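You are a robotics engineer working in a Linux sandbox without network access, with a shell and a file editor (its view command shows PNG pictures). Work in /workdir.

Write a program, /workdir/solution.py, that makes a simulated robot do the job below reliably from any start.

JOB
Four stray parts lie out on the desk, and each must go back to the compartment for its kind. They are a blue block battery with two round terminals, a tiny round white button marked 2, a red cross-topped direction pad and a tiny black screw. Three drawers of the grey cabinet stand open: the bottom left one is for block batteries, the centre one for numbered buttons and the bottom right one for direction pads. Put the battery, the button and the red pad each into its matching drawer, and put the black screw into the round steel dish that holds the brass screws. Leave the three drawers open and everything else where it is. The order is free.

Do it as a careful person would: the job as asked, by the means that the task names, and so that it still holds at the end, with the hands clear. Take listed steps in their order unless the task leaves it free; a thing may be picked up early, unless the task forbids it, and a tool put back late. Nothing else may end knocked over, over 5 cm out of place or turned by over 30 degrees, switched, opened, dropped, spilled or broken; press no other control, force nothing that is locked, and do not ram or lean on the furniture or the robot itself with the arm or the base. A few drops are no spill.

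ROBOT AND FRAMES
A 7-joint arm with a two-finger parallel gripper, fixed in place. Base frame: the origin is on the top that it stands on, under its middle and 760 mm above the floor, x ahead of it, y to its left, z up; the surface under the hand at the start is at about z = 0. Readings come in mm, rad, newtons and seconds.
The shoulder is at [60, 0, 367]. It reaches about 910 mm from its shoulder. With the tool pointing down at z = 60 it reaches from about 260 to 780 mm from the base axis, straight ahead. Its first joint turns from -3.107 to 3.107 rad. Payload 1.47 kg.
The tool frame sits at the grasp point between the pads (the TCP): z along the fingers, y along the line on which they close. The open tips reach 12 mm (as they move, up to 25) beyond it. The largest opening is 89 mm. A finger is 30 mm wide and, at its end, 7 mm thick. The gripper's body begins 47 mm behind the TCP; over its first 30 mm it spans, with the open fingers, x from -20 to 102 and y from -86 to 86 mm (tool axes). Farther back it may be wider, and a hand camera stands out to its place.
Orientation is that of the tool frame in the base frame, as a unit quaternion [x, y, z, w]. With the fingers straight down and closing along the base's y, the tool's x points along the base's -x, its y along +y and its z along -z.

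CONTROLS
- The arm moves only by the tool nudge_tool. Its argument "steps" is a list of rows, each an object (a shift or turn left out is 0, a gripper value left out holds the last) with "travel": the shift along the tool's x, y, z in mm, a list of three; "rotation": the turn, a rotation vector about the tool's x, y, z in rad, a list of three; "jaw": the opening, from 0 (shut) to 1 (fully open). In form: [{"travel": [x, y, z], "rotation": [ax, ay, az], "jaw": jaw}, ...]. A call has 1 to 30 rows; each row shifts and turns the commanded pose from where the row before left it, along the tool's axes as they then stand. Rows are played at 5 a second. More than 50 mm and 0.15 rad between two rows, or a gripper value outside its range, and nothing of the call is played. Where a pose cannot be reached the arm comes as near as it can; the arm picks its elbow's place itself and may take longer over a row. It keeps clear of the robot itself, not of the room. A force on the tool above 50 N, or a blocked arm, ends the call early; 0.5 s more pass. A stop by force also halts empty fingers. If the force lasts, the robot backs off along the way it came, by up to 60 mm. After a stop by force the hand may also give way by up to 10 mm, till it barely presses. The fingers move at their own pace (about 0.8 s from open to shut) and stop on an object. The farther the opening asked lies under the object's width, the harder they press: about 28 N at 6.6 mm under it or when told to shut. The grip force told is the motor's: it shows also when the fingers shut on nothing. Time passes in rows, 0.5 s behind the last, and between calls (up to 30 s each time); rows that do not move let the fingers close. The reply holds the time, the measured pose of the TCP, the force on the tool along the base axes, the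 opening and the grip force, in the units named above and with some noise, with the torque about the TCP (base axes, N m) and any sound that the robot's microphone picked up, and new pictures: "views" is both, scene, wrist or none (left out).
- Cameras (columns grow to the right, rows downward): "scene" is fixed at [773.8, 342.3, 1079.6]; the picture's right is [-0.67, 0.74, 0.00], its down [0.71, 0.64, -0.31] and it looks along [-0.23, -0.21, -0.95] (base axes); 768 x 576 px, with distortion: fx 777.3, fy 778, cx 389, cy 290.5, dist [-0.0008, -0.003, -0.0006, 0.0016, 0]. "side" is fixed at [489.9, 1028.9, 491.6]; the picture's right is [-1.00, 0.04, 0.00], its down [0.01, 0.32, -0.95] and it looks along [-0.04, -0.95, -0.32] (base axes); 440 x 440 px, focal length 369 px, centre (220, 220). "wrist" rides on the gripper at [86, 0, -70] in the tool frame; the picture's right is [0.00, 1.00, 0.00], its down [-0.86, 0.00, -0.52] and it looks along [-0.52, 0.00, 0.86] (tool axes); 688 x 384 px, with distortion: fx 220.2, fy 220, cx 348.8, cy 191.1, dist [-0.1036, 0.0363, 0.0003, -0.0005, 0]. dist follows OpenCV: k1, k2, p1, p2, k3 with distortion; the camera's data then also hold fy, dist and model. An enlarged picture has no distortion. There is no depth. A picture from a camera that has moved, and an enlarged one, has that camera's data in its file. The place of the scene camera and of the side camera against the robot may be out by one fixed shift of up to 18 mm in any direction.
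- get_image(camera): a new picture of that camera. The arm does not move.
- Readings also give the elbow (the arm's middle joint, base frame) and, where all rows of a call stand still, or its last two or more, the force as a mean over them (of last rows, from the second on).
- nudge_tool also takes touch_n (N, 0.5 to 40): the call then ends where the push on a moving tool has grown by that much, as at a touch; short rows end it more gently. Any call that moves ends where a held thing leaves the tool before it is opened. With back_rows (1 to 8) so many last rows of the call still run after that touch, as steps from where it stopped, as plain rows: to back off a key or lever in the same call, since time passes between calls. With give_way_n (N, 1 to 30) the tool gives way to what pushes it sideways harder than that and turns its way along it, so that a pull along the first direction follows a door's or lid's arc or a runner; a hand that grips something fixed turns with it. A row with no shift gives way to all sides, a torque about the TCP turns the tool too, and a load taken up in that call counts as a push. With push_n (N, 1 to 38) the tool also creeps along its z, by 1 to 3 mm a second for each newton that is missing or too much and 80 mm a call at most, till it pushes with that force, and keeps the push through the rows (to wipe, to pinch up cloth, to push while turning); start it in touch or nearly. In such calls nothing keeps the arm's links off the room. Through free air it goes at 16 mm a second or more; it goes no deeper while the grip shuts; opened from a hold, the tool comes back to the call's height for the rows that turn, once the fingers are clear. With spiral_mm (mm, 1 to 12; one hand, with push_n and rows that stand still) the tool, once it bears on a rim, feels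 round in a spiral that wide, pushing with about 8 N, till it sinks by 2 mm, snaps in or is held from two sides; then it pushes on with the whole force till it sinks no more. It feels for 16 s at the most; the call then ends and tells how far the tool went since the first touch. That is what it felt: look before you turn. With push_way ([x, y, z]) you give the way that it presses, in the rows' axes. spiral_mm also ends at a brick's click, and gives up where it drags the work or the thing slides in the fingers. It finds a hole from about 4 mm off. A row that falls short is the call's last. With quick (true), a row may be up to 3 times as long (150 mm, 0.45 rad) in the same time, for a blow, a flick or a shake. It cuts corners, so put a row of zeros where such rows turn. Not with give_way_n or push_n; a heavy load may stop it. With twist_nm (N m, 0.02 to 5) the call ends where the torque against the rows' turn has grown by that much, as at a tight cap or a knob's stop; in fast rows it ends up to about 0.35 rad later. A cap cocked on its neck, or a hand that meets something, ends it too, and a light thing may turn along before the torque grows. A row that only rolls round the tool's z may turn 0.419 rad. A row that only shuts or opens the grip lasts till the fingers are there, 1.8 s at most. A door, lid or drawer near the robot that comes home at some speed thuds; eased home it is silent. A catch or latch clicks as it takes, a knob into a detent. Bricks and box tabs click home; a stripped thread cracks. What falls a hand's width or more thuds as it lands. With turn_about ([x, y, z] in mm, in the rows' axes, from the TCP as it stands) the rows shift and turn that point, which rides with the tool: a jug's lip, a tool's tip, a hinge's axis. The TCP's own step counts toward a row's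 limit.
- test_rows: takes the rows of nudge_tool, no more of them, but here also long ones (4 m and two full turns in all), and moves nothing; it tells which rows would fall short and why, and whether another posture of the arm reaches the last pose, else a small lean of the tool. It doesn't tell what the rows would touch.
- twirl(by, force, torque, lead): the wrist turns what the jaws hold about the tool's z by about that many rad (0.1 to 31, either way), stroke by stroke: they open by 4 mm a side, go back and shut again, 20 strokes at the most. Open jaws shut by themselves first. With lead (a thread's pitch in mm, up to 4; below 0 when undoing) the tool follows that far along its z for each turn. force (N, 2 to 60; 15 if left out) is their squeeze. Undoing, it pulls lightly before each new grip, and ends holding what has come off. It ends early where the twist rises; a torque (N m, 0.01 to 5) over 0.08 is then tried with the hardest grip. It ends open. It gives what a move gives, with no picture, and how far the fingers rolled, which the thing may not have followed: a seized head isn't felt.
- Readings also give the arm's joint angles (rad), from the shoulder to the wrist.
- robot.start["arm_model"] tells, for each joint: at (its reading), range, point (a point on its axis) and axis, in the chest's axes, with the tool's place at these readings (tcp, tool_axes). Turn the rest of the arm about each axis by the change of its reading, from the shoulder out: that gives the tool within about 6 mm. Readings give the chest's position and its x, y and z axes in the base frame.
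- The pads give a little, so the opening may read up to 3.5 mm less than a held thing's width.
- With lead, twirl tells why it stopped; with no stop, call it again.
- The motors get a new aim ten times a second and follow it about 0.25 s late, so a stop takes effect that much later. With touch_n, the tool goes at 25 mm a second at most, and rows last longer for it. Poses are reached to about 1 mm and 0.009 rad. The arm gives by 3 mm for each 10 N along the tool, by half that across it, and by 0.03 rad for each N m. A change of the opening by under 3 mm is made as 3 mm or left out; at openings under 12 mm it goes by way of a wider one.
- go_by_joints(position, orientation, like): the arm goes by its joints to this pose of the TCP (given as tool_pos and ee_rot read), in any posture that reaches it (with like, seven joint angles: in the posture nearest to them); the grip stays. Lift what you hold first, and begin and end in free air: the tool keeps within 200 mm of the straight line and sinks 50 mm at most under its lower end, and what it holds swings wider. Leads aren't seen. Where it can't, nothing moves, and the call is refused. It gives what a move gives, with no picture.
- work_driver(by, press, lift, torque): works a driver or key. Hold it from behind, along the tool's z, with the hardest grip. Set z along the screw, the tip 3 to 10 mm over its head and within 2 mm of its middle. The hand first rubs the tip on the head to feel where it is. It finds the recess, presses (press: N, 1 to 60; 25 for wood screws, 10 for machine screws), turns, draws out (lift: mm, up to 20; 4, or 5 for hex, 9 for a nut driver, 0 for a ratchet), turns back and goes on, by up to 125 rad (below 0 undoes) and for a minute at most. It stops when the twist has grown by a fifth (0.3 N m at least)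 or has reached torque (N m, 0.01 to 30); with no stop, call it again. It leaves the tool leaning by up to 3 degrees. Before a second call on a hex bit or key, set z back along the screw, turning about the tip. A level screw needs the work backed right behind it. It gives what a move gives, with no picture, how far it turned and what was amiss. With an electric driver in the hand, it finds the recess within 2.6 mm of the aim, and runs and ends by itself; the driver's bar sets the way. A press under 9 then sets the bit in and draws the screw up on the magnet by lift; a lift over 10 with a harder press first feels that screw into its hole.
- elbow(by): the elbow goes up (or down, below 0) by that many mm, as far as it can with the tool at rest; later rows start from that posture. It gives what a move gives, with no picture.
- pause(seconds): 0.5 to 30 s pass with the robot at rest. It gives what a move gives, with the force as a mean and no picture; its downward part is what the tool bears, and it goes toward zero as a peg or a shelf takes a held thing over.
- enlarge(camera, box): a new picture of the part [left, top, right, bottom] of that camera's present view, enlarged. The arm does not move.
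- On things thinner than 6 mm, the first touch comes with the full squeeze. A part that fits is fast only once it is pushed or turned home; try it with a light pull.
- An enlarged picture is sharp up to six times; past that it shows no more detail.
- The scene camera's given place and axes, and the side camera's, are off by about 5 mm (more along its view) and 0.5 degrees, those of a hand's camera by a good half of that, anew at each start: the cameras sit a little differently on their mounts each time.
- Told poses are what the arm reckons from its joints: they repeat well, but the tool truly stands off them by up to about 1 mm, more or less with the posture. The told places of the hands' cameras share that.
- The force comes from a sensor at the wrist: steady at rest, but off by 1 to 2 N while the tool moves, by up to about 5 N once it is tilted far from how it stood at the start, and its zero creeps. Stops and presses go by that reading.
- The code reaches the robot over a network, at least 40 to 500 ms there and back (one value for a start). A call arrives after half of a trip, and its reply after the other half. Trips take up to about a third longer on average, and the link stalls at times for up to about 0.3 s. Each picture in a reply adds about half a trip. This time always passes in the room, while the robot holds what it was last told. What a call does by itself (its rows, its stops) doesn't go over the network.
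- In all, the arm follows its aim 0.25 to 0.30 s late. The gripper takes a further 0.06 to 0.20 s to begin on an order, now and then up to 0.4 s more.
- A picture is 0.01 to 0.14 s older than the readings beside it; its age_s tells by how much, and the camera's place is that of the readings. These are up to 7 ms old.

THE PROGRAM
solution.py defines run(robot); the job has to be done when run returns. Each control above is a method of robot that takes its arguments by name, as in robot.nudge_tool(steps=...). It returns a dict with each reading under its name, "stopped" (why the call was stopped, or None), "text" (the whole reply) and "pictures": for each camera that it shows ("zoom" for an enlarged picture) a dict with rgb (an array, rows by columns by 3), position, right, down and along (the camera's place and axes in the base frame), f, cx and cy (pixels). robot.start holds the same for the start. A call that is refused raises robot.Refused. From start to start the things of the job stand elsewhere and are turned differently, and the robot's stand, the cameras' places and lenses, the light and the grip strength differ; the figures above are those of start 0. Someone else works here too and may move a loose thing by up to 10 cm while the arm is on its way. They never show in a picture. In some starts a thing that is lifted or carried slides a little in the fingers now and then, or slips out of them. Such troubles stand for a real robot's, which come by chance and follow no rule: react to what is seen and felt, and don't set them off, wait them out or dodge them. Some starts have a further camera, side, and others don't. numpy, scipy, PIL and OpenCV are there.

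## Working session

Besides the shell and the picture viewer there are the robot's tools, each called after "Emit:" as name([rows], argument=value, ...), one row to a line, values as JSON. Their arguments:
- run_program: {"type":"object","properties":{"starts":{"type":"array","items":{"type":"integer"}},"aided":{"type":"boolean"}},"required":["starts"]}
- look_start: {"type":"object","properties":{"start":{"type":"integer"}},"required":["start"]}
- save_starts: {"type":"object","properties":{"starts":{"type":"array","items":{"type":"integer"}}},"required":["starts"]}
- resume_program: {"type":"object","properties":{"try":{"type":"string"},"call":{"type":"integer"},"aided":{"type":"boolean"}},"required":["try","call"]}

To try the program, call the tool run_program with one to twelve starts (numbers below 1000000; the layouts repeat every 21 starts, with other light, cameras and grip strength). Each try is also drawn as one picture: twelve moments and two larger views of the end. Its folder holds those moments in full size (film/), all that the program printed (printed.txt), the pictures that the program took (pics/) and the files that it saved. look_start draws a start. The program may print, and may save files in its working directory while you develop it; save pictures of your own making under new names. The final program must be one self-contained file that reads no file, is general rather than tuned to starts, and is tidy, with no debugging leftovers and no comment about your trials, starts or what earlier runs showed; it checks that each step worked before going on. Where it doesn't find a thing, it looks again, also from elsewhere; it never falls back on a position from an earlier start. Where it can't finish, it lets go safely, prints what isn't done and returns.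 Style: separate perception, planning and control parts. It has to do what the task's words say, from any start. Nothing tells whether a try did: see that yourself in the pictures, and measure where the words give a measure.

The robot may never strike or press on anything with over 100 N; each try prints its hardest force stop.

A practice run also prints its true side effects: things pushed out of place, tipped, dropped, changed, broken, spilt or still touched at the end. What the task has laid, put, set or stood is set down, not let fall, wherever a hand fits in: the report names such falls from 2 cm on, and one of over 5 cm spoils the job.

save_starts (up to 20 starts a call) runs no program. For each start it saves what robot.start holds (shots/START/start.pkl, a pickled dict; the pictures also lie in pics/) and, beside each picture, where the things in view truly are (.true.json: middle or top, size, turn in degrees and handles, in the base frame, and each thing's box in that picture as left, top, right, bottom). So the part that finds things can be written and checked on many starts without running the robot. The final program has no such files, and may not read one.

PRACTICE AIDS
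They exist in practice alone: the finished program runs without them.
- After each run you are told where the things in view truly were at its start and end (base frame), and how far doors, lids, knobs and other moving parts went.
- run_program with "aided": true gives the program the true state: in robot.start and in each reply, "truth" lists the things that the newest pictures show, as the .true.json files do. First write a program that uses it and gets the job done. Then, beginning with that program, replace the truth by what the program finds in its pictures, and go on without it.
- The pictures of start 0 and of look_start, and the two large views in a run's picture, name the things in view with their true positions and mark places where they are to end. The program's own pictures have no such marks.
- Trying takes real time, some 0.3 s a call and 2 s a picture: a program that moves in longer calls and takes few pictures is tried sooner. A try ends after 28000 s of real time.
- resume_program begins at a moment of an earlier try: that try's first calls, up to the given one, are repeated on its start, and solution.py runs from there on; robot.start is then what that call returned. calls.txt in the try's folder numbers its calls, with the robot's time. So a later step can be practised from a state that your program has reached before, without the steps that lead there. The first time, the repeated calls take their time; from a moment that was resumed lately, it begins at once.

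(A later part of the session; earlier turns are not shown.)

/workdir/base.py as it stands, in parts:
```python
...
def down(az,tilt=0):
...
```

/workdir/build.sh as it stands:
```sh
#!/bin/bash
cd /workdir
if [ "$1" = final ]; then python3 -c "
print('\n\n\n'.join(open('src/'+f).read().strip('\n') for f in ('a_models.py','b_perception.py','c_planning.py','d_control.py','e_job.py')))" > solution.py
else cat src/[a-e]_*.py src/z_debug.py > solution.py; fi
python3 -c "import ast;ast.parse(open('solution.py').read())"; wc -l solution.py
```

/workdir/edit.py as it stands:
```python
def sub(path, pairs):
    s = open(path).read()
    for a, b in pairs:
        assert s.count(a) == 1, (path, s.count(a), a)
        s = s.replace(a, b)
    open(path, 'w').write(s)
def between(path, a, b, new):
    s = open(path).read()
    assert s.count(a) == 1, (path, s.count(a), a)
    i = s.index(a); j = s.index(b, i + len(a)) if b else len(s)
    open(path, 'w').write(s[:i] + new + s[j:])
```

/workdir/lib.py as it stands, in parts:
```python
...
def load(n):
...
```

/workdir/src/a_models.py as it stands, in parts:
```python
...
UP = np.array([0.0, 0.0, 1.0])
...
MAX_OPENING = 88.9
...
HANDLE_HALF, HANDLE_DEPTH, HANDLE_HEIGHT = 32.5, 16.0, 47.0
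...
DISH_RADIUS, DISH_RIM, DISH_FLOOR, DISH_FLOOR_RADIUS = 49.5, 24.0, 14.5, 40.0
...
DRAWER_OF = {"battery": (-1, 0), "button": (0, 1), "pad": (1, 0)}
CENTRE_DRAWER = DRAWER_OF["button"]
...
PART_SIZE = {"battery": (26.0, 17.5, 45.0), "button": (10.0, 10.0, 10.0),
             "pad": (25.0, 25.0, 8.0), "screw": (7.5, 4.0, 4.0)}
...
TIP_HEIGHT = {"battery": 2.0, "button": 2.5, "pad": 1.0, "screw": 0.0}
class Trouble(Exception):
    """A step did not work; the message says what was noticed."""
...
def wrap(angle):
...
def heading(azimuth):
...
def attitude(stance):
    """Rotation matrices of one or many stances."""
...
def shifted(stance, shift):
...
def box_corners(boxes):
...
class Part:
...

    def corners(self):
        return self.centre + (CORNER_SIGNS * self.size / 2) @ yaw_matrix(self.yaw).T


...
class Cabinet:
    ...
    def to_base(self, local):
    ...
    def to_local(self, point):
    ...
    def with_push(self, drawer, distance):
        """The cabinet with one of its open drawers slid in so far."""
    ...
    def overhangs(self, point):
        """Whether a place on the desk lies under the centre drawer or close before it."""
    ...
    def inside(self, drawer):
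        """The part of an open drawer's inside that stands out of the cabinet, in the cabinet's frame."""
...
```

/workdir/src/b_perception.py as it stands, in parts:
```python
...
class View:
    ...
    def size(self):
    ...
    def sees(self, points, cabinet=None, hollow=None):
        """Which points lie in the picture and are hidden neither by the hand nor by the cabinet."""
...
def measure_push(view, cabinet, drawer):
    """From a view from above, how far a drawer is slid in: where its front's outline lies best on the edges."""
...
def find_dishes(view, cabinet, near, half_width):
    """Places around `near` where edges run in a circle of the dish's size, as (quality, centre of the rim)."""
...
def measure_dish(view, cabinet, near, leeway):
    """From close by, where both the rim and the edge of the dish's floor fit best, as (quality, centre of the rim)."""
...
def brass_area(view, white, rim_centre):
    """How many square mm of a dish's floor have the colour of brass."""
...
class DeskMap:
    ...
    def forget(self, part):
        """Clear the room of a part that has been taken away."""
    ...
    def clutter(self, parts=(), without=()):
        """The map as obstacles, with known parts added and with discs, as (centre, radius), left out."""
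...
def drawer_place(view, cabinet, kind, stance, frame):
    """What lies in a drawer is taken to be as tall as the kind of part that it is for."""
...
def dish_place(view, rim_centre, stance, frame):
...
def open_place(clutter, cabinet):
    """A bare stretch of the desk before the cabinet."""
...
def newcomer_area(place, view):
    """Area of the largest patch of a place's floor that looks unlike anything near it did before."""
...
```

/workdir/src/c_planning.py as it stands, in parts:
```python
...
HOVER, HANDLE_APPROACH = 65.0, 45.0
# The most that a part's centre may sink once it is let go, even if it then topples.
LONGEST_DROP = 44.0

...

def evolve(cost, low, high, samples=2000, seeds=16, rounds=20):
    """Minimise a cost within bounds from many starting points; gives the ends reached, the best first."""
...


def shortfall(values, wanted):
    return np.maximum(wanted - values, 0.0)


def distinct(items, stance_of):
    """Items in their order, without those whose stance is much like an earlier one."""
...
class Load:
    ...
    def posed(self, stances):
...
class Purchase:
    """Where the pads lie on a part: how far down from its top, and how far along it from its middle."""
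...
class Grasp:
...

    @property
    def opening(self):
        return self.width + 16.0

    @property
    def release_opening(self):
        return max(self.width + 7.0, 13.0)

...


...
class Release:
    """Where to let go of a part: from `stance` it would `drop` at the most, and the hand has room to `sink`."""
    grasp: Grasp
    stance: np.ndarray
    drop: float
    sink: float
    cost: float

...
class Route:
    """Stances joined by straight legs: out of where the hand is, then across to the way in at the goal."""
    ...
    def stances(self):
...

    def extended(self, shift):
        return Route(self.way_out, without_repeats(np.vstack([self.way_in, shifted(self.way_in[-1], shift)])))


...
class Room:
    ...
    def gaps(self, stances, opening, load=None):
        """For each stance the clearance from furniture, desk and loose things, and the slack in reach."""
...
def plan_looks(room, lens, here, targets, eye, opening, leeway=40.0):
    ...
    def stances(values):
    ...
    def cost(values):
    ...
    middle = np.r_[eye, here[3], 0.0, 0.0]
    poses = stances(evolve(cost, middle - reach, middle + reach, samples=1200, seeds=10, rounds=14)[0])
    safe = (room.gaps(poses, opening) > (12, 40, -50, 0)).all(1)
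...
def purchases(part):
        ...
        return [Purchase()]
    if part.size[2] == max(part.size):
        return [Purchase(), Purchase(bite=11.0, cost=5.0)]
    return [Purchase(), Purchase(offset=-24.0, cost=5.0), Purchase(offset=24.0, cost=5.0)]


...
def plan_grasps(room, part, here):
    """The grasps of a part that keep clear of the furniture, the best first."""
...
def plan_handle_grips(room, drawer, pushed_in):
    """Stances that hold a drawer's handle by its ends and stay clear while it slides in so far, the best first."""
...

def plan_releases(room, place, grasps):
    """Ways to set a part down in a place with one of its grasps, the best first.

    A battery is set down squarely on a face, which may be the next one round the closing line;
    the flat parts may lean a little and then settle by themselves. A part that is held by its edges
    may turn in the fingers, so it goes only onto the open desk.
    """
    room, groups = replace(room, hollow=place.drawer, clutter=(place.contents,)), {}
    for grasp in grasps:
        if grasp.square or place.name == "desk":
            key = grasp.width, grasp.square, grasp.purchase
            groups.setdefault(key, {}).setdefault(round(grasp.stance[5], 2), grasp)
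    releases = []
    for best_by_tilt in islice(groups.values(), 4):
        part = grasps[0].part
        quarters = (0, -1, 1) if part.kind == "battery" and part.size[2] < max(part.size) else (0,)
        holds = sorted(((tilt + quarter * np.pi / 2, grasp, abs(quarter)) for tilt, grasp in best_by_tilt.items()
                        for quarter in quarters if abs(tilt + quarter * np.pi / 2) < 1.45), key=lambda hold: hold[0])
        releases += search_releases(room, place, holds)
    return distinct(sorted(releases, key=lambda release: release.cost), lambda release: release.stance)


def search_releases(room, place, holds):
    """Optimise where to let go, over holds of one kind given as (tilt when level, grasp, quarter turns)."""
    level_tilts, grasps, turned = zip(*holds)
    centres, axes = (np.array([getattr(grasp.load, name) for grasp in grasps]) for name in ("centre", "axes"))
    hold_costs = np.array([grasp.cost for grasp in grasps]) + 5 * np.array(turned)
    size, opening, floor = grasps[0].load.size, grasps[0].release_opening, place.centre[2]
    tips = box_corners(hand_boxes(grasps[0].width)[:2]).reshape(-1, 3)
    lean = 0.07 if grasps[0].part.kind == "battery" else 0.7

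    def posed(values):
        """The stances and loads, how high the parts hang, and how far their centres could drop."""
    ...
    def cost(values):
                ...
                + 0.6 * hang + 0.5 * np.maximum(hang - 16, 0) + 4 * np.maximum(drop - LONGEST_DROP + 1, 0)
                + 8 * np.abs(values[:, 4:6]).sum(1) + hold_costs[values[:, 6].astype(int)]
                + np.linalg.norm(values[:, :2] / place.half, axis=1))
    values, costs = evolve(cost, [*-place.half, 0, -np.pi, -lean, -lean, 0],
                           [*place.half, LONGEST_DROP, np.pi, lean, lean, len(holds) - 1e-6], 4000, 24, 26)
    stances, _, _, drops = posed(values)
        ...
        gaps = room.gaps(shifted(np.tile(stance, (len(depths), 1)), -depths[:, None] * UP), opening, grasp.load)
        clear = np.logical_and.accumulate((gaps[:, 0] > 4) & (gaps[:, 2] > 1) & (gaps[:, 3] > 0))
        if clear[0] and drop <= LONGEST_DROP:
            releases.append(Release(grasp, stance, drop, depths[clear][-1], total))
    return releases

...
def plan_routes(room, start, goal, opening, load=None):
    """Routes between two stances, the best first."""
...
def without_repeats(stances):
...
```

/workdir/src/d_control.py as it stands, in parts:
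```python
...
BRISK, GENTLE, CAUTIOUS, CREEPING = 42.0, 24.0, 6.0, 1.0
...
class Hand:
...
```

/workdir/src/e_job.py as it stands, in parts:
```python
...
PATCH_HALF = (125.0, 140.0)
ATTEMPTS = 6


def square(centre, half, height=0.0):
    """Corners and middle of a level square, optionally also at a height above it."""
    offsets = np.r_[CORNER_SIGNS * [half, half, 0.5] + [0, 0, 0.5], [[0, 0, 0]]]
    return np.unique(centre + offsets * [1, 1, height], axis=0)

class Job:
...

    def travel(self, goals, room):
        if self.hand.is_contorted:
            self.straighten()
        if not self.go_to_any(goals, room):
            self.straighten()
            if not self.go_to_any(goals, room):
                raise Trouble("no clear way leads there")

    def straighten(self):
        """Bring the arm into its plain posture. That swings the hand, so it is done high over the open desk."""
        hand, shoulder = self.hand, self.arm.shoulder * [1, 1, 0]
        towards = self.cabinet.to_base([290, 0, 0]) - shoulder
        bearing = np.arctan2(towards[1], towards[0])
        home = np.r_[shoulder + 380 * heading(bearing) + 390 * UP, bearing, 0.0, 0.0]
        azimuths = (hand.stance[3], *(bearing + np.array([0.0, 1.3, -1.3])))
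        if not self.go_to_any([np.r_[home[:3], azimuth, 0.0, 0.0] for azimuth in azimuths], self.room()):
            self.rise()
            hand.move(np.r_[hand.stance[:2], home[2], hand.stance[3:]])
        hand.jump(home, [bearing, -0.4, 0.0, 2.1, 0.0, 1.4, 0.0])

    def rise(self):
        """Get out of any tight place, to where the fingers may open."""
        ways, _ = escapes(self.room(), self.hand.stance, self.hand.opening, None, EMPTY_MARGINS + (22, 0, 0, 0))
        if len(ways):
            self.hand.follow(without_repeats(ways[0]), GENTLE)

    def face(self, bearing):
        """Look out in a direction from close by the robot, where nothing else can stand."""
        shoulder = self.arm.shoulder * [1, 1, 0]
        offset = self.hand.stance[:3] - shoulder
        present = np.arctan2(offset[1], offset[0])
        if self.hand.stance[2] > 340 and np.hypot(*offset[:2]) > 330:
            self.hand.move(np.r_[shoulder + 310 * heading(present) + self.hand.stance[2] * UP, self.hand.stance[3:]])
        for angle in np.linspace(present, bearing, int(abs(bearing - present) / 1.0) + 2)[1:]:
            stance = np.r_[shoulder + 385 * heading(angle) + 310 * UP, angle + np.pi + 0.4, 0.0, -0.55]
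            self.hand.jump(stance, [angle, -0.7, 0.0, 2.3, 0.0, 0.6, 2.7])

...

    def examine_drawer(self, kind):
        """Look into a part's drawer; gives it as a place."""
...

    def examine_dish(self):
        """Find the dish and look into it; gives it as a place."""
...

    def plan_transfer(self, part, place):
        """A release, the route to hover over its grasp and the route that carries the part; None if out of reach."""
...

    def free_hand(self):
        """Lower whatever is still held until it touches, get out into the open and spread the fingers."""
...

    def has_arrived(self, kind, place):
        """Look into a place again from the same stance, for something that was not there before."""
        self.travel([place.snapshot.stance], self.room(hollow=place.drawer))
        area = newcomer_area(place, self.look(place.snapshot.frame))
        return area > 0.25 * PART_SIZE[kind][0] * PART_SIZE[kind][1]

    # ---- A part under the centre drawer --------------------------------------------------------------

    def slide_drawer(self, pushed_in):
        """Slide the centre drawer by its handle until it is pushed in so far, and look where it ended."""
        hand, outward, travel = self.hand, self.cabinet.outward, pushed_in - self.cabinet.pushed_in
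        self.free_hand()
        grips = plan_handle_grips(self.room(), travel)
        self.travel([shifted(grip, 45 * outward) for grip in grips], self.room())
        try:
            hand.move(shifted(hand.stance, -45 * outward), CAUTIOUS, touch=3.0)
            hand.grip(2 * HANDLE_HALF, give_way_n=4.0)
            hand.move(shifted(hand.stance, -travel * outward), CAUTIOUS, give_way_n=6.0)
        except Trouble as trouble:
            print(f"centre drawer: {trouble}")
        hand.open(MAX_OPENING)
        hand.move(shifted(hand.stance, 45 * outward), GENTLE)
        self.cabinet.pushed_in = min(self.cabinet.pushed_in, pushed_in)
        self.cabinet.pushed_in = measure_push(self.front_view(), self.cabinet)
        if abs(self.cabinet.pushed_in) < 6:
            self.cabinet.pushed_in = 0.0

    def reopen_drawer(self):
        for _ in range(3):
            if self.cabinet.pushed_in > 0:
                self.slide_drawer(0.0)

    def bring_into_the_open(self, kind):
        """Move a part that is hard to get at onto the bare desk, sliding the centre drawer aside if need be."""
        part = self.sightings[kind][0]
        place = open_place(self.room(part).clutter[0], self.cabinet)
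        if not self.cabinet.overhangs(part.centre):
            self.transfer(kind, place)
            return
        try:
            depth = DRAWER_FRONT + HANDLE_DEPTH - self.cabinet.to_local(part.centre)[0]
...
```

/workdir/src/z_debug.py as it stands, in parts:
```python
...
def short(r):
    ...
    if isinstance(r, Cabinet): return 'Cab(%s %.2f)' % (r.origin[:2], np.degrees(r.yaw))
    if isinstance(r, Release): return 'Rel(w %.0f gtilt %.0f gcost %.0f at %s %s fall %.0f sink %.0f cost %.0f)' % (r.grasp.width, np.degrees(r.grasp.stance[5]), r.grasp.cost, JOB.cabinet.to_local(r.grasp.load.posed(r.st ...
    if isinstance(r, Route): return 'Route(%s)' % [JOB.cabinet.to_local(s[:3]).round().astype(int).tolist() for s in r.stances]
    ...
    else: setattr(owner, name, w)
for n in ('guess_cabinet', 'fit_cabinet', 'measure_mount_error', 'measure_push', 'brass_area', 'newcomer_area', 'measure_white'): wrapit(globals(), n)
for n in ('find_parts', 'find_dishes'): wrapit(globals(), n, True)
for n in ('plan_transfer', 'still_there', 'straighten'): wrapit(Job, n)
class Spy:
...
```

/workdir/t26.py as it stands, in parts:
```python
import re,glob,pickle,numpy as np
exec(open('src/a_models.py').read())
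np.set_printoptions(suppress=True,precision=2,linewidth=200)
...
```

```bash
cd /workdir && python3 - <<'EOF'
from edit import *
P='src/c_planning.py'
sub(P, [
("LONGEST_DROP = 44.0", "LONGEST_DROP = 46.0"),
('''    def extended(self, shift):
        return Route(self.way_out, without_repeats(np.vstack([self.way_in, shifted(self.way_in[-1], shift)])))
''', '''    def with_descent(self, depth):
        """The route with a straight descent from its end as the way in."""
        return Route(self.stances[:-1], np.array([self.way_in[-1], shifted(self.way_in[-1], -depth * UP)]))
'''),
('''    if part.size[2] == max(part.size):
        return [Purchase(), Purchase(bite=11.0, cost=5.0)]
    return [Purchase(), Purchase(offset=-24.0, cost=5.0), Purchase(offset=24.0, cost=5.0)]
''', '''    if part.is_toppled:
        return [Purchase(), Purchase(offset=-24.0, cost=5.0), Purchase(offset=24.0, cost=5.0)]
    return [Purchase(), Purchase(bite=11.0, cost=5.0)]
'''),
('''    hold_costs = np.array([grasp.cost for grasp in grasps]) + 5 * np.array(turned)
''', ''),
('''    """Optimise where to let go, over holds of one kind given as (tilt when level, grasp, quarter turns)."""
    level_tilts, grasps, turned = zip(*holds)
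''', '''    """Optimise where to let go, over holds of one kind given as (tilt when level, grasp, cost)."""
    level_tilts, grasps, hold_costs = zip(*holds)
'''),
("hold_costs[values[:, 6].astype(int)]", "np.take(hold_costs, values[:, 6].astype(int))"),
('''        clear = np.logical_and.accumulate((gaps[:, 0] > 4) & (gaps[:, 2] > 1) & (gaps[:, 3] > 0))
        if clear[0] and drop <= LONGEST_DROP:
            releases.append(Release(grasp, stance, drop, depths[clear][-1], total))
''', '''        free = np.logical_and.accumulate((gaps[:, 2] > 1) & (gaps[:, 3] > -2))
        if free[0] and gaps[0, 0] > 4 and gaps[0, 3] > 0 and drop <= LONGEST_DROP:
            releases.append(Release(grasp, stance, drop, value[2], depths[free][-1], total))
'''),
('''    """Where to let go of a part: from `stance` it would `drop` at the most, and the hand has room to `sink`."""
''', '''    """Where to let go of a part.

    From `stance` the part would `drop` at the most, and the floor lies `height` lower. The hand may feel
    its way down by `sink` without meeting the place's contents.
    """
'''),
("    drop: float\n", "    drop: float\n    height: float\n"),
])
between(P, 'def plan_releases(', 'def search_releases', '''def plan_releases(room, place, grasps):
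    """Ways to set a part down in a place with one of its grasps, the best first.

    A battery is set down squarely on a face; the flat parts may lean a little and then settle by themselves.
    A part that is held by its edges may turn in the fingers, so it goes only onto the open desk.
    """
    room, groups = replace(room, hollow=place.drawer, clutter=(place.contents,)), {}
    for grasp in grasps:
        if grasp.square or place.name == "desk":
            group = groups.setdefault((grasp.width, grasp.square, grasp.purchase), {})
            group.setdefault(round(grasp.stance[5], 2), grasp)
    releases = []
    for best_by_tilt in islice(groups.values(), 4):
        holds = sorted((hold for grasp in best_by_tilt.values() for hold in level_holds(grasp, place)),
                       key=lambda hold: hold[0])
        releases += search_releases(room, place, holds)
    return distinct(sorted(releases, key=lambda release: release.cost), lambda release: release.stance)


def level_holds(grasp, place):
    """Tilts at which a held part is level, as (tilt, grasp, cost). A toppled battery may be stood up again."""
    part, tilt = grasp.part, grasp.stance[5]
    yield tilt, grasp, grasp.cost + 15 * (part.is_toppled and place.name == "desk")
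    if part.is_toppled and grasp.square and grasp.width < max(part.size):
        for upright in (tilt - np.pi / 2, tilt + np.pi / 2):
            if abs(upright) < 1.45:
                yield upright, grasp, grasp.cost + 5


''')
sub('src/a_models.py', [('''    @property
    def radius(self):
''', '''    @property
    def is_toppled(self):
        return self.size != PART_SIZE[self.kind]

    @property
    def radius(self):
''')])

P='src/e_job.py'
sub(P, [
("ATTEMPTS = 6\n", '''ATTEMPTS = 6
STEEP_TILT = 0.6
# How far a drawer is slid in to get at a part beside it, and from where on it is pulled out again.
DEEPEST_PUSH, AJAR = 108.0, 15.0
# How high over the dish the hand stops to see that it is still there, and how hard the tips bear on the desk.
DISH_HEADROOM, DESK_PRELOAD = 50.0, 2.0
'''),
])
between(P, '    def travel(', '    def rise(', '''    def travel(self, goals, room):
        """Go to one of some stances, starting anew from the plain posture if the arm cannot get there."""
        if not self.hand.is_contorted:
            with suppress(FellShort):
                if self.go_to_any(goals, room):
                    return
        self.straighten()
        if not self.go_to_any(goals, room):
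            raise Trouble("no clear way leads there")

    def straighten(self):
        """Bring the arm into its plain posture. That swings the hand, so it is done high over the open desk."""
        hand, shoulder = self.hand, self.arm.shoulder * [1, 1, 0]
        towards = self.cabinet.to_base([290, 0, 0]) - shoulder
        bearing = np.arctan2(towards[1], towards[0])
        home = np.r_[shoulder + 380 * heading(bearing) + 390 * UP, bearing, 0.0, 0.0]
        azimuths = (hand.stance[3], *(bearing + np.array([0.0, 1.3, -1.3])))
        with suppress(FellShort):
            self.go_to_any([np.r_[home[:3], azimuth, 0.0, 0.0] for azimuth in azimuths], self.room())
        if np.linalg.norm(hand.stance[:3] - home[:3]) > 60:
            with suppress(FellShort):
                self.rise()
            for position in (np.r_[hand.stance[:2], home[2]], home[:3]):
                with suppress(FellShort):
                    hand.move(np.r_[position, hand.stance[3:]])
        hand.jump(home, [bearing, -0.4, 0.0, 2.1, 0.0, 1.4, 0.0])

    def line_up(self, stance):
        """Take on a steep tilt high up and from the plain posture, where the wrist bends the right way for it."""
        if abs(stance[5]) > STEEP_TILT:
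            self.straighten()
            path = self.hand.aligned([np.r_[self.hand.stance[:3], stance[3], 0.0, tilt] for tilt in (0.0, stance[5])])
            if self.hand.can_follow(path):
                self.hand.follow([self.hand.stance, *path])

''')
between(P, '    def examine_drawer(', '    def examine_dish(', '''    def note_push(self, view, drawer):
        push = measure_push(view, self.cabinet, drawer)
        self.cabinet = self.cabinet.with_push(drawer, push if push > AJAR / 2 else 0.0)

    def look_into(self, drawer):
        """Look into a drawer from above and note how far it stands open; gives the picture and what it frames."""
        low, high = self.cabinet.with_push(drawer, 0.0).inside(drawer)
        corners = box_corners(np.array([low + [20, 8, 0], high - [8, 8, 0]]))
        targets = self.cabinet.to_base(corners[corners[:, 2] < low[2] + 1])
        eye = self.cabinet.to_base([30, (low[1] + high[1]) / 2, low[2] + 250])
        frame = self.cabinet.to_base(box_corners(np.array([low - [0, 12, 0], high + [26, 12, 0]])))
        view = self.look_at(targets, eye, hollow=drawer, frame=frame)
        self.note_push(view, drawer)
        return view, frame

    def examine_drawer(self, kind):
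        """Look into a part's drawer; gives it as a place."""
        view, frame = self.look_into(DRAWER_OF[kind])
        self.refit_cabinet(view)
        return drawer_place(view, self.cabinet, kind, self.hand.stance, frame)

    def inspect_dish(self, guess):
        """Look closely at what may be the dish with the brass screws, or around it; gives it as a place or None."""
        for _ in range(2):
            frame = square(guess, DISH_RADIUS + 22)
            view = self.look_at(square(guess, DISH_FLOOR_RADIUS - 4), guess + 210 * UP, frame=frame)
            quality, centre = measure_dish(view, self.cabinet, guess, 25.0)
            if quality > 0.5 and np.linalg.norm(centre - guess) < 20 and brass_area(view, self.white, centre) > 12:
                self.dish_sightings.insert(0, (np.inf, centre))
                return dish_place(view, centre, self.hand.stance, frame)
            nearby = find_dishes(self.look(square(guess, 160.0)), self.cabinet, guess, 220.0)
            if not nearby:
                break
            guess = nearby[0][1]
        return None

''')
between(P, '    def plan_transfer(', '    def free_hand(', '''    def plan_carries(self, release, place):
        """Routes that take a part from where it lies to its release; into the dish they lead straight down."""
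        grasp, headroom = release.grasp, DISH_HEADROOM * (place.name == "dish")
        room = self.room(grasp.part, [(place.centre, DISH_RADIUS + 12)] if headroom else [], place.drawer)
        room = replace(room, clutter=(*room.clutter, place.contents))
        routes = plan_routes(room, grasp.stance, shifted(release.stance, headroom * UP), grasp.release_opening, grasp.load)
        return [route.with_descent(headroom) if headroom else route for route in islice(routes, 2)]

    def plan_transfer(self, part, place):
        """A release, the route to hover over its grasp and the route that carries the part; None if out of reach."""
        if self.hand.is_contorted:
            self.straighten()
        room, grasps = self.room(), plan_grasps(self.room(part), part, self.hand.stance)
        for release in plan_releases(room, place, grasps)[:8]:
            grasp, carries = release.grasp, self.plan_carries(release, place)
            if carries:
                self.line_up(grasp.stance)
                approaches = plan_routes(room, self.hand.stance, grasp.hover, grasp.opening)
                for approach, carry in product(islice(approaches, 2), carries):
                    if self.hand.can_follow(approach.stances, carry.stances):
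                        return release, approach, carry
        return None

    def look_again(self, part, place):
        """From the hover: the part as it lies now, or None if it has gone."""
        view = self.look(square(part.centre * [1, 1, 0], 18 + 1.5 * part.radius, part.size[2]))
        if view.sees(part.corners(), self.cabinet).mean() < 0.6:
            return part
        return self.best_match(view, part, place, 0.3)

    def close_in(self, grasp, shift):
        """From the hover, feel the way down to a part and grip it; a screw is taken with the tips on the desk."""
        hand, on_desk = self.hand, TIP_HEIGHT[grasp.part.kind] == 0
        goal = hand.aligned(shifted(grasp.stance, shift))[0]
        hover, along = hand.stance, attitude(goal)[:, 2]
        try:
            if hand.move(shifted(goal, -7 * along), CAUTIOUS, touch=4.0):
                raise Trouble("the fingers met something on the way down")
            touched = hand.move(shifted(goal, 3.0 * on_desk * along), CREEPING, touch=2.5)
            if (touched and hand.stance[2] > goal[2] + 2.5) or (on_desk and not touched):
                raise Trouble("the fingers did not get down beside it")
            if on_desk:
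                hand.move(shifted(hand.stance, -DESK_PRELOAD * UP), CREEPING)
            hand.grip(grasp.width if grasp.square else min(grasp.part.size), grasp.width)
        except Trouble:
            if hand.grip_force > 5:
                hand.open(grasp.opening)
            hand.move(hover, GENTLE)
            raise

    def carry(self, release, route, place):
        """Take the held part along a route and set it down; if that fails, bring it back to where it lay."""
        hand, grasp = self.hand, release.grasp
        way_out, way_in = np.split(hand.aligned(route.stances), [len(route.way_out)])
        way_out[:, :3] += hand.stance[:3] - way_out[0, :3]
        trail = [hand.stance]
        try:
            for goal in (*way_out[1:], way_in[0]):
                hand.move(goal, GENTLE)
                trail.append(goal)
            if place.name == "dish" and not self.dish_in_place(place):
                raise Trouble("the dish has been moved")
            self.lower(release, way_in, trail)
        except Dropped:
            raise
        except Trouble:
            self.set_back(grasp, trail)
            raise
        hand.open(grasp.release_opening)
        for goal in trail[:len(way_out) - 1:-1]:
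            hand.move(goal, GENTLE)

    def lower(self, release, way_in, trail):
        """Feel along the way in and on down as far as the hand fits, adding the stances passed to `trail`."""
        hand, end = self.hand, way_in[-1]
        for goal in way_in[1:]:
            if hand.move(goal, CAUTIOUS, touch=3.5):
                aside, above = np.linalg.norm((hand.stance - end)[:2]), hand.stance[2] - end[2]
                if aside > 8 or release.drop + above > LONGEST_DROP:
                    raise Trouble("the hand met something on the way in")
                return
            trail.append(goal)
        touched = hand.move(shifted(end, -release.sink * UP), CREEPING, touch=2.5)
        if touched and hand.stance[2] > end[2] - release.height + 4:
            hand.move(shifted(hand.stance, 2.0 * UP), CREEPING)

    def set_back(self, grasp, trail):
        """Go back along a trail and let go where it began."""
        hand = self.hand
        for goal in trail[:0:-1]:
            hand.move(goal, GENTLE)
        hand.move(trail[0], CAUTIOUS, touch=3.0)
        hand.open(grasp.opening)
        hand.move(shifted(hand.stance, -HOVER * attitude(hand.stance)[:, 2]), GENTLE)

    def dish_in_place(self, place):
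        view = self.look(square(place.centre, DISH_RADIUS + 22))
        quality, centre = measure_dish(view, self.cabinet, place.centre, 20.0)
        return quality > 0.42 and np.linalg.norm((centre - place.centre)[:2]) < 9

    def transfer(self, kind, place):
        """Find a part and take it to a place; tells whether a way was found to do so."""
        seen = None
        for _ in range(4):
            part = self.sightings[kind][0] = seen or self.locate(kind, place)
            plan = self.plan_transfer(part, place)
            if plan is None:
                return False
            release, approach, route = plan
            self.hand.open(release.grasp.opening)
            self.hand.follow(approach.stances)
            seen = self.look_again(part, place)
            if seen is not None and seen.lies_like(part):
                break
            self.free_hand()
        else:
            raise Trouble("it never lay where it had just been seen")
        self.close_in(release.grasp, (seen.centre - part.centre) / 2)
        self.desk.forget(part)
        try:
            self.carry(release, route, place)
            centre = release.grasp.load.posed(release.stance)[0]
        except Dropped as trouble:
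            print(f"{kind}: {trouble}")
            centre = release.grasp.load.posed(self.hand.stance)[0]
        self.last_seen[kind], self.sightings[kind] = centre, []
        if place.name == "desk":
            self.sightings[kind] = [replace(part, centre=np.r_[centre[:2], part.centre[2]])]
        self.free_hand()
        return True

''')
between(P, '    def has_arrived(', None, '''    def has_arrived(self, kind, place):
        """Look into a place again from the same stance, for something that was not there before."""
        self.travel([place.snapshot.stance], self.room(hollow=place.drawer))
        view = self.look(place.snapshot.frame)
        if place.drawer is not None:
            self.note_push(view, place.drawer)
        return newcomer_area(place, view) > 0.25 * PART_SIZE[kind][0] * PART_SIZE[kind][1]

    # ---- A part under the centre drawer --------------------------------------------------------------

    def slide_drawer(self, drawer, pushed_in):
        """Slide a drawer by its handle until it is pushed in so far, and look where it ended."""
        hand, outward, before = self.hand, self.cabinet.outward, self.cabinet.pushed_in.get(drawer, 0.0)
        self.free_hand()
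        room = self.room()
        goals = [shifted(grip, HANDLE_APPROACH * outward) for grip in plan_handle_grips(room, drawer, pushed_in)]
        if goals:
            self.line_up(goals[0])
        if not self.go_to_any(goals, room):
            raise Trouble("no clear way leads to a drawer's handle")
        try:
            hand.move(shifted(hand.stance, -HANDLE_APPROACH * outward), CAUTIOUS, touch=3.0)
            hand.grip(2 * HANDLE_HALF, 2 * HANDLE_HALF, give_way_n=4.0)
            hand.move(shifted(hand.stance, (before - pushed_in) * outward), CAUTIOUS, give_way_n=6.0)
        except Trouble as trouble:
            print(f"drawer: {trouble}")
        hand.open(MAX_OPENING)
        hand.move(shifted(hand.stance, (HANDLE_APPROACH + max(pushed_in - before, 0.0)) * outward), GENTLE)
        self.cabinet = self.cabinet.with_push(drawer, min(before, pushed_in))
        self.look_into(drawer)

    def drawers_ajar(self):
        """The drawers that should stand open but are slid in, the lower ones first."""
        return sorted((drawer for drawer, push in self.cabinet.pushed_in.items() if push > AJAR),
                      key=lambda drawer: drawer[1])

    def reopen_drawers(self):
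        for drawer in self.drawers_ajar():
            for _ in range(3):
                if drawer in self.drawers_ajar():
                    try:
                        self.slide_drawer(drawer, 0.0)
                    except Trouble as trouble:
                        print(f"drawer: {trouble}")

    def bring_into_the_open(self, kind):
        """Move a part that is hard to get at onto the bare desk, sliding drawers out of the way if need be."""
        part = self.sightings[kind][0]
        place = open_place(self.room(part).clutter[0], self.cabinet)
        if self.transfer(kind, place) or not self.cabinet.overhangs(part.centre):
            return
        neighbour = (1 if self.cabinet.to_local(part.centre)[1] > 0 else -1, 0)
        try:
            for drawer in (CENTRE_DRAWER, neighbour):
                self.slide_drawer(drawer, DEEPEST_PUSH)
                if self.transfer(kind, place):
                    return
        finally:
            self.reopen_drawers()

    # ---- The whole job -------------------------------------------------------------------------------

    def put_away(self, kind):
        """One attempt at a part; tells whether it now lies in its place."""
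        place = self.examine_drawer(kind) if kind in DRAWER_OF else self.examine_dish()
        if place.drawer in self.drawers_ajar():
            raise Trouble("its drawer is not fully open")
        if not self.transfer(kind, place):
            print(f"{kind}: it cannot be carried straight from where it lies")
            self.bring_into_the_open(kind)
            return False
        return self.has_arrived(kind, place)

    def recover(self):
        """After a trouble: free the hand, straighten the arm and leave the drawers as they should be."""
        for step in (self.free_hand, self.straighten, self.reopen_drawers):
            with suppress(Trouble):
                step()

    def do(self):
        self.find_cabinet()
        *self.cabinet_views, last_view = self.survey(NEAR_PATCHES + ["nook"], 380.0)
        self.refit_cabinet(last_view)
        for kind in list(self.left):
            for _ in range(ATTEMPTS):
                try:
                    if self.put_away(kind):
                        self.left.remove(kind)
                        print(f"{kind}: put away")
                        break
                except Trouble as trouble:
                    print(f"{kind}: {trouble}")
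                    self.recover()
        self.reopen_drawers()


def run(robot):
    job = Job(robot)
    try:
        job.do()
    except Trouble as trouble:
        print(f"stopped: {trouble}")
    undone = job.left + ["a drawer is not fully open"] * bool(job.cabinet and job.drawers_ajar())
    print("not done: " + ", ".join(undone) if undone else "all four parts are put away")
''')
sub('src/a_models.py', [('''    def corners(self):
''', '''    def lies_like(self, other):
        """Whether two measurements of a part agree well enough for one grasp to serve both."""
        turned = 0.0 if self.is_round else abs(wrap(2 * (self.yaw - other.yaw))) / 2
        return self.size == other.size and turned < 0.25 and np.linalg.norm(self.centre - other.centre) < 8.0

    def corners(self):
''')])
sub('src/z_debug.py', [("'still_there'", "'look_again'"), ("'measure_push',", "'measure_push', 'measure_dish',"),
("'Rel(w %.0f gtilt %.0f gcost %.0f at %s %s fall %.0f sink %.0f cost %.0f)' % (r.grasp.width,", "'Rel(b%.0f o%.0f w %.0f gtilt %.0f gcost %.0f at %s %s drop %.0f h %.0f sink %.0f cost %.0f)' % (r.grasp.purchase.bite, r.grasp.purchase.offset, r.grasp.width,"), ("r.fall, r.sink", "r.drop, r.height, r.sink")])
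EOF
./build.sh && python3 t30.py | head -27
```

```text
2058 solution.py
battery None
   11 11.0 0.0 w18 gt60 [  54. -107.   59.] [-172.    1.   60.] drop 38 sink 8 cost 46 [ 4.1 35.9  9.2  2. ] 2 1.0 4.1s
   0 11.0 0.0 w18 gt60 [  52. -108.   57.] [-176.    3.   59.] drop 36 sink 11 cost 37 [ 5.6 34.1  8.1  2.2] 5 0.9 3.9s
   4 11.0 0.0 w18 gt10 [  36. -105.   57.] [-91.  -4.  13.] drop 37 sink 25 cost 27 [ 7.  33.8  8.6  1.4] 11 1.0 4.1s
   1 19.0 0.0 w18 gt-45 [  -1. -129.   51.] [  8.   4. -47.] drop 31 sink 20 cost 17 [ 7.1 28.   8.6  3.6] 29 1.0 4.1s
   2 19.0 0.0 w18 gt-25 [  -2. -129.   36.] [  4.  -1. -29.] drop 15 sink 4 cost 8 [ 6.1 12.7  9.6  5.3] 32 1.0 4.1s
   13 19.0 0.0 w18 gt-20 [  -3. -130.   36.] [ 12.   1. -23.] drop 15 sink 4 cost 4 [ 7.  12.4  7.5 20. ] 38 1.0 4.1s
   12 19.0 0.0 w18 gt-15 [   6. -116.   35.] [332.   0. -17.] drop 14 sink 3 cost 2 [ 8.2 12.   7.6 40. ] 23 1.0 4.0s
   17 19.0 0.0 w18 gt-40 [   4. -133.   37.] [  9.  -1. -39.] drop 17 sink 6 cost 16 [ 4.5 14.4  4.6  2.7] 20 0.9 3.8s
battery (45, 26, 17.5)
   11 none
   0 none
   4 19.0 -24.0 w26 gt-20 [  38. -107.   66.] [-175.   -4.   67.] drop 45 sink 7 cost 53 [ 4.  42.3  6.8  4.1] 1 0.5 3.1s
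   1 19.0 24.0 w26 gt30 [  -6. -131.   53.] [  2.  -1. -56.] drop 32 sink 19 cost 34 [ 4.8 28.7  9.6  2.6] 12 0.5 3.1s
   2 19.0 24.0 w26 gt45 [ -21. -128.   49.] [  0.   1. -42.] drop 28 sink 17 cost 30 [ 6.5 25.5 20.2  2. ] 16 0.5 3.1s
   13 19.0 0.0 w26 gt-20 [  -8. -127.   47.] [-14.  -4. -24.] drop 26 sink 27 cost 28 [ 5.6 35.8  7.4  4. ] 28 0.5 3.2s
   12 19.0 0.0 w26 gt-25 [   7. -107.   37.] [318.  -3. -26.] drop 16 sink 14 cost 14 [ 6.3 27.4  4.2 52.4] 27 0.5 3.1s
   17 19.0 24.0 w26 gt30 [  34. -107.   63.] [ -4.   3. -58.] drop 43 sink 3 cost 38 [ 7.5 33.8  4.9 12.8] 6 0.5 3.1s
battery (45, 17.5, 26)
   11 19.0 24.0 w18 gt-20 [  42. -110.   66.] [-172.    1.   66.] drop 45 sink 9 cost 50 [ 4.3 42.2  6.5  2.2] 1 0.5 3.3s
   0 19.0 24.0 w18 gt25 [  40. -112.   66.] [  5.  -2. -62.] drop 45 sink 8 cost 43 [ 6.  28.3  5.8  2.4] 3 0.5 3.3s
   4 19.0 24.0 w18 gt30 [  40. -107.   66.] [  2.   1. -56.] drop 45 sink 25 cost 43 [ 6.4 42.2  8.9  3.2] 4 0.5 3.3s
   1 19.0 24.0 w18 gt35 [ -14. -134.   52.] [  3.  -4. -53.] drop 31 sink 19 cost 27 [ 7.  28.1 14.7  7.6] 24 0.5 3.4s
   2 19.0 0.0 w18 gt-25 [  -9. -133.   39.] [  8.  -4. -23.] drop 18 sink 16 cost 20 [ 4.8 24.7  6.8  2.9] 24 0.5 3.5s
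   13 19.0 0.0 w18 gt-30 [  -8. -125.   44.] [  0.   0. -27.] drop 23 sink 21 cost 16 [ 6.9 29.8  6.8 15.1] 34 0.5 3.1s
   12 19.0 0.0 w18 gt-20 [  14. -102.   33.] [319.   2. -24.] drop 12 sink 2 cost 7 [ 6.8 18.   3.9 48.6] 35 0.5 3.2s
   17 19.0 24.0 w18 gt30 [   1. -128.   55.] [  1.  -1. -56.] drop 34 sink 20 cost 29 [ 7.1 30.1  4.4  5.2] 12 0.5 3.1s
```

```bash
cd /workdir && cat > t31.py <<'EOF'
exec(open('t30.py').read().split("def show")[0])
old=evolve
def cma(cost, low, high, samples=2000, seeds=16, rounds=20, brood=16, s0=0.08,rate=0.25,top=4):
    random, low, high = np.random.default_rng(SEED), np.array(low, float), np.array(high, float)
    values = random.uniform(low, high, (samples, len(low)))
    costs = cost(values)
    keep = np.argsort(costs)[:seeds]
    values, costs, each = values[keep], costs[keep], np.arange(seeds)
    spreads = np.tile(np.diag((s0 * (high - low)) ** 2), (seeds, 1, 1))
    for _ in range(rounds):
        steps = random.normal(size=(seeds, brood, len(low))) @ np.linalg.cholesky(spreads).transpose(0, 2, 1)
        trials = np.clip(values[:, None] + steps, low, high)
        trial_costs = cost(trials.reshape(-1, len(low))).reshape(seeds, -1)
        ranks = trial_costs.argsort(1)
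        good = np.take_along_axis(trials - values[:, None], ranks[:, :top, None], 1)
        spreads = (1-rate) * spreads + rate * good.transpose(0, 2, 1) @ good / top
        best = ranks[:, 0]
        better = trial_costs[each, best] < costs
        values[better], costs[better] = trials[each, best][better], trial_costs[each, best][better]
    order = np.argsort(costs)
    return values[order], costs[order]
cases=[(11,'battery'),(0,'battery'),(4,'battery'),(1,'battery'),(17,'battery'),(0,'pad'),(12,'pad')]
pre=[]
for n,k in cases:
    room,place,part=setup(globals(),n,k);gs=plan_grasps(room,part,np.zeros(6));pre.append((room,place,[g for g in gs if g.width<20 or k=='pad']))
SEED=0
for name,f in (('old',lambda c,l,h,*a:old(c,l,h,4000,24,26)),('old big',lambda c,l,h,*a:old(c,l,h,8000,40,50)),
   ('cma',lambda c,l,h,*a:cma(c,l,h,4000,24,26)),('cma40',lambda c,l,h,*a:cma(c,l,h,4000,24,45)),('cma40 r.4',lambda c,l,h,*a:cma(c,l,h,4000,24,45,rate=0.4)),('cma big',lambda c,l,h,*a:cma(c,l,h,8000,40,50,rate=0.33))):
    evolve=f;t=time.time();out=[]
    for p in pre:
        rs=plan_releases(*p);out.append('%.1f/%.0f(%d)'%(rs[0].cost,rs[0].drop,len(rs)) if rs else 'none')
    print(name,*out,'%.0fs'%(time.time()-t))
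EOF
python3 t31.py
```

```text
old 46.0/38(1) 36.8/36(4) 26.9/37(9) 17.4/31(19) 15.6/17(15) 22.3/28(17) 22.0/27(18) 8s
old big 42.7/40(3) 36.7/40(3) 26.8/37(11) 13.9/19(18) 15.2/28(16) 16.4/22(21) 19.5/27(18) 23s
cma 43.0/39(2) 36.5/37(4) 27.7/38(9) 14.8/25(12) 16.8/19(11) 20.7/25(19) 21.2/26(17) 9s
cma40 40.1/38(2) 34.5/38(4) 27.2/38(10) 12.6/24(13) 13.6/26(12) 19.6/25(14) 17.4/24(16) 12s
cma40 r.4 39.3/38(1) 34.2/37(4) 26.8/38(10) 14.7/17(14) 13.8/26(16) 14.3/20(19) 16.7/22(17) 12s
cma big 41.7/39(2) 34.1/37(5) 25.1/36(12) 12.1/23(13) 13.5/25(14) 14.9/21(23) 18.1/25(21) 22s
```

```bash
cd /workdir && python3 - <<'EOF'
from edit import *
P='src/c_planning.py'
between(P,'def evolve(','def shortfall','''def evolve(cost, low, high, samples, seeds, rounds):
    """Minimise a cost within bounds from many starting points; gives the ends reached, the best first.

    Each start takes random steps, whose spread it shapes after the best of its last steps.
    """
    random, low, high = np.random.default_rng(0), np.array(low, float), np.array(high, float)
    values = random.uniform(low, high, (samples, len(low)))
    costs = cost(values)
    keep = np.argsort(costs)[:seeds]
    values, costs, each = values[keep], costs[keep], np.arange(seeds)
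    spreads = np.tile(np.diag((0.08 * (high - low)) ** 2), (seeds, 1, 1))
    for _ in range(rounds):
        steps = random.normal(size=(seeds, 16, len(low))) @ np.linalg.cholesky(spreads + 1e-9 * np.eye(len(low))).mT
        trials = np.clip(values[:, None] + steps, low, high)
        trial_costs = cost(trials.reshape(-1, len(low))).reshape(seeds, -1)
        ranks = trial_costs.argsort(1)
        good = np.take_along_axis(trials - values[:, None], ranks[:, :4, None], 1)
        spreads = 0.6 * spreads + 0.1 * good.mT @ good
        better = trial_costs[each, ranks[:, 0]] < costs
        values[better], costs[better] = trials[each, ranks[:, 0]][better], trial_costs[each, ranks[:, 0]][better]
    order = np.argsort(costs)
    return values[order], costs[order]


''')
sub(P,[("4000, 24, 26)","6000, 28, 50)"),("samples=1200, seeds=10, rounds=14","samples=1200, seeds=10, rounds=18")])
s=open(P).read().replace("np.linalg.cholesky(spreads + 1e-9 * np.eye(len(low))).mT","np.linalg.cholesky(spreads + 1e-9 * np.eye(len(low))).swapaxes(1, 2)").replace("good.mT @ good","good.swapaxes(1, 2) @ good")
s=s.replace("""        steps = random.normal(size=(seeds, 16, len(low))) @ np.linalg.cholesky(spreads + 1e-9 * np.eye(len(low))).swapaxes(1, 2)
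""","""        shapes = np.linalg.cholesky(spreads + 1e-9 * np.eye(len(low)))
        steps = random.normal(size=(seeds, 16, len(low))) @ shapes.swapaxes(1, 2)
""")
open(P,'w').write(s)
EOF
./build.sh; python3 t30.py | sed -n '1,9p;37,46p'
```

```text
2066 solution.py
battery None
   11 11.0 0.0 w18 gt65 [  52. -112.   60.] [-172.    3.   67.] drop 39 sink 10 cost 41 [ 5.6 36.3  4.4  2. ] 5 0.9 6.2s
   0 11.0 0.0 w18 gt-50 [  52. -109.   58.] [  2.  -4. -54.] drop 37 sink 8 cost 34 [ 5.8 33.9  7.8  2.2] 5 0.8 6.1s
   4 11.0 0.0 w18 gt20 [  37. -105.   58.] [-89.  -3.  16.] drop 37 sink 17 cost 27 [ 7.  34.4  8.6  6.3] 13 0.8 6.2s
   1 19.0 0.0 w18 gt-35 [   3. -131.   42.] [ 10.   2. -39.] drop 21 sink 10 cost 13 [ 6.3 18.2  4.4  2. ] 26 0.9 6.2s
   2 19.0 0.0 w18 gt-30 [   1. -130.   36.] [ 10.   1. -26.] drop 15 sink 4 cost 6 [ 6.9 12.   6.5  2.6] 34 0.9 6.1s
   13 19.0 0.0 w18 gt-20 [  -1. -130.   35.] [ 11.   1. -23.] drop 14 sink 4 cost 3 [ 7.  12.   5.8 20.3] 33 0.9 6.1s
   12 19.0 0.0 w18 gt-15 [  12. -116.   35.] [328.   0. -15.] drop 14 sink 4 cost 1 [ 7.3 12.   4.1 40.4] 26 0.8 6.1s
   17 19.0 0.0 w18 gt-40 [   4. -134.   45.] [  4.  -4. -42.] drop 24 sink 13 cost 13 [ 7.  21.8  4.6  2.8] 18 0.9 6.5s
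pad None
   11 19.0 0.0 w25 gt0 [  3. 104.  37.] [ 40.   4. -24.] drop 21 sink 5 cost 16 [ 7.  26.9  6.9  2. ] 20 0.1 1.5s
   0 19.0 0.0 w25 gt0 [ 25. 117.  42.] [-38.  -6.  -2.] drop 26 sink 16 cost 20 [ 7.  35.8 15.8 36.8] 17 0.1 1.4s
   4 19.0 0.0 w25 gt0 [ 14. 110.  35.] [ 40.   3. -13.] drop 19 sink 6 cost 17 [ 5.9 27.2  7.2  2. ] 18 0.1 1.5s
   1 19.0 0.0 w25 gt0 [  1. 115.  41.] [ 34.   8. -21.] drop 25 sink 14 cost 18 [ 7.  29.   9.  10.4] 20 0.1 1.4s
   2 19.0 0.0 w25 gt0 [  8. 118.  39.] [ 36.   9. -16.] drop 23 sink 13 cost 17 [ 7.  28.1  8.1 10.2] 23 0.1 1.5s
   13 19.0 0.0 w25 gt0 [  9. 118.  38.] [ 36.   9. -15.] drop 22 sink 11 cost 16 [ 7.  27.7  7.7  4.9] 17 0.1 1.4s
   12 19.0 0.0 w25 gt0 [ 22. 106.  37.] [ 41.  -4. -12.] drop 21 sink 10 cost 17 [ 6.9 30.1 10.8 10.5] 18 0.1 1.5s
   17 19.0 0.0 w25 gt0 [ 10. 125.  40.] [ 35.  11. -12.] drop 24 sink 22 cost 19 [ 7.  29.7  9.7  2. ] 17 0.1 1.4s
```

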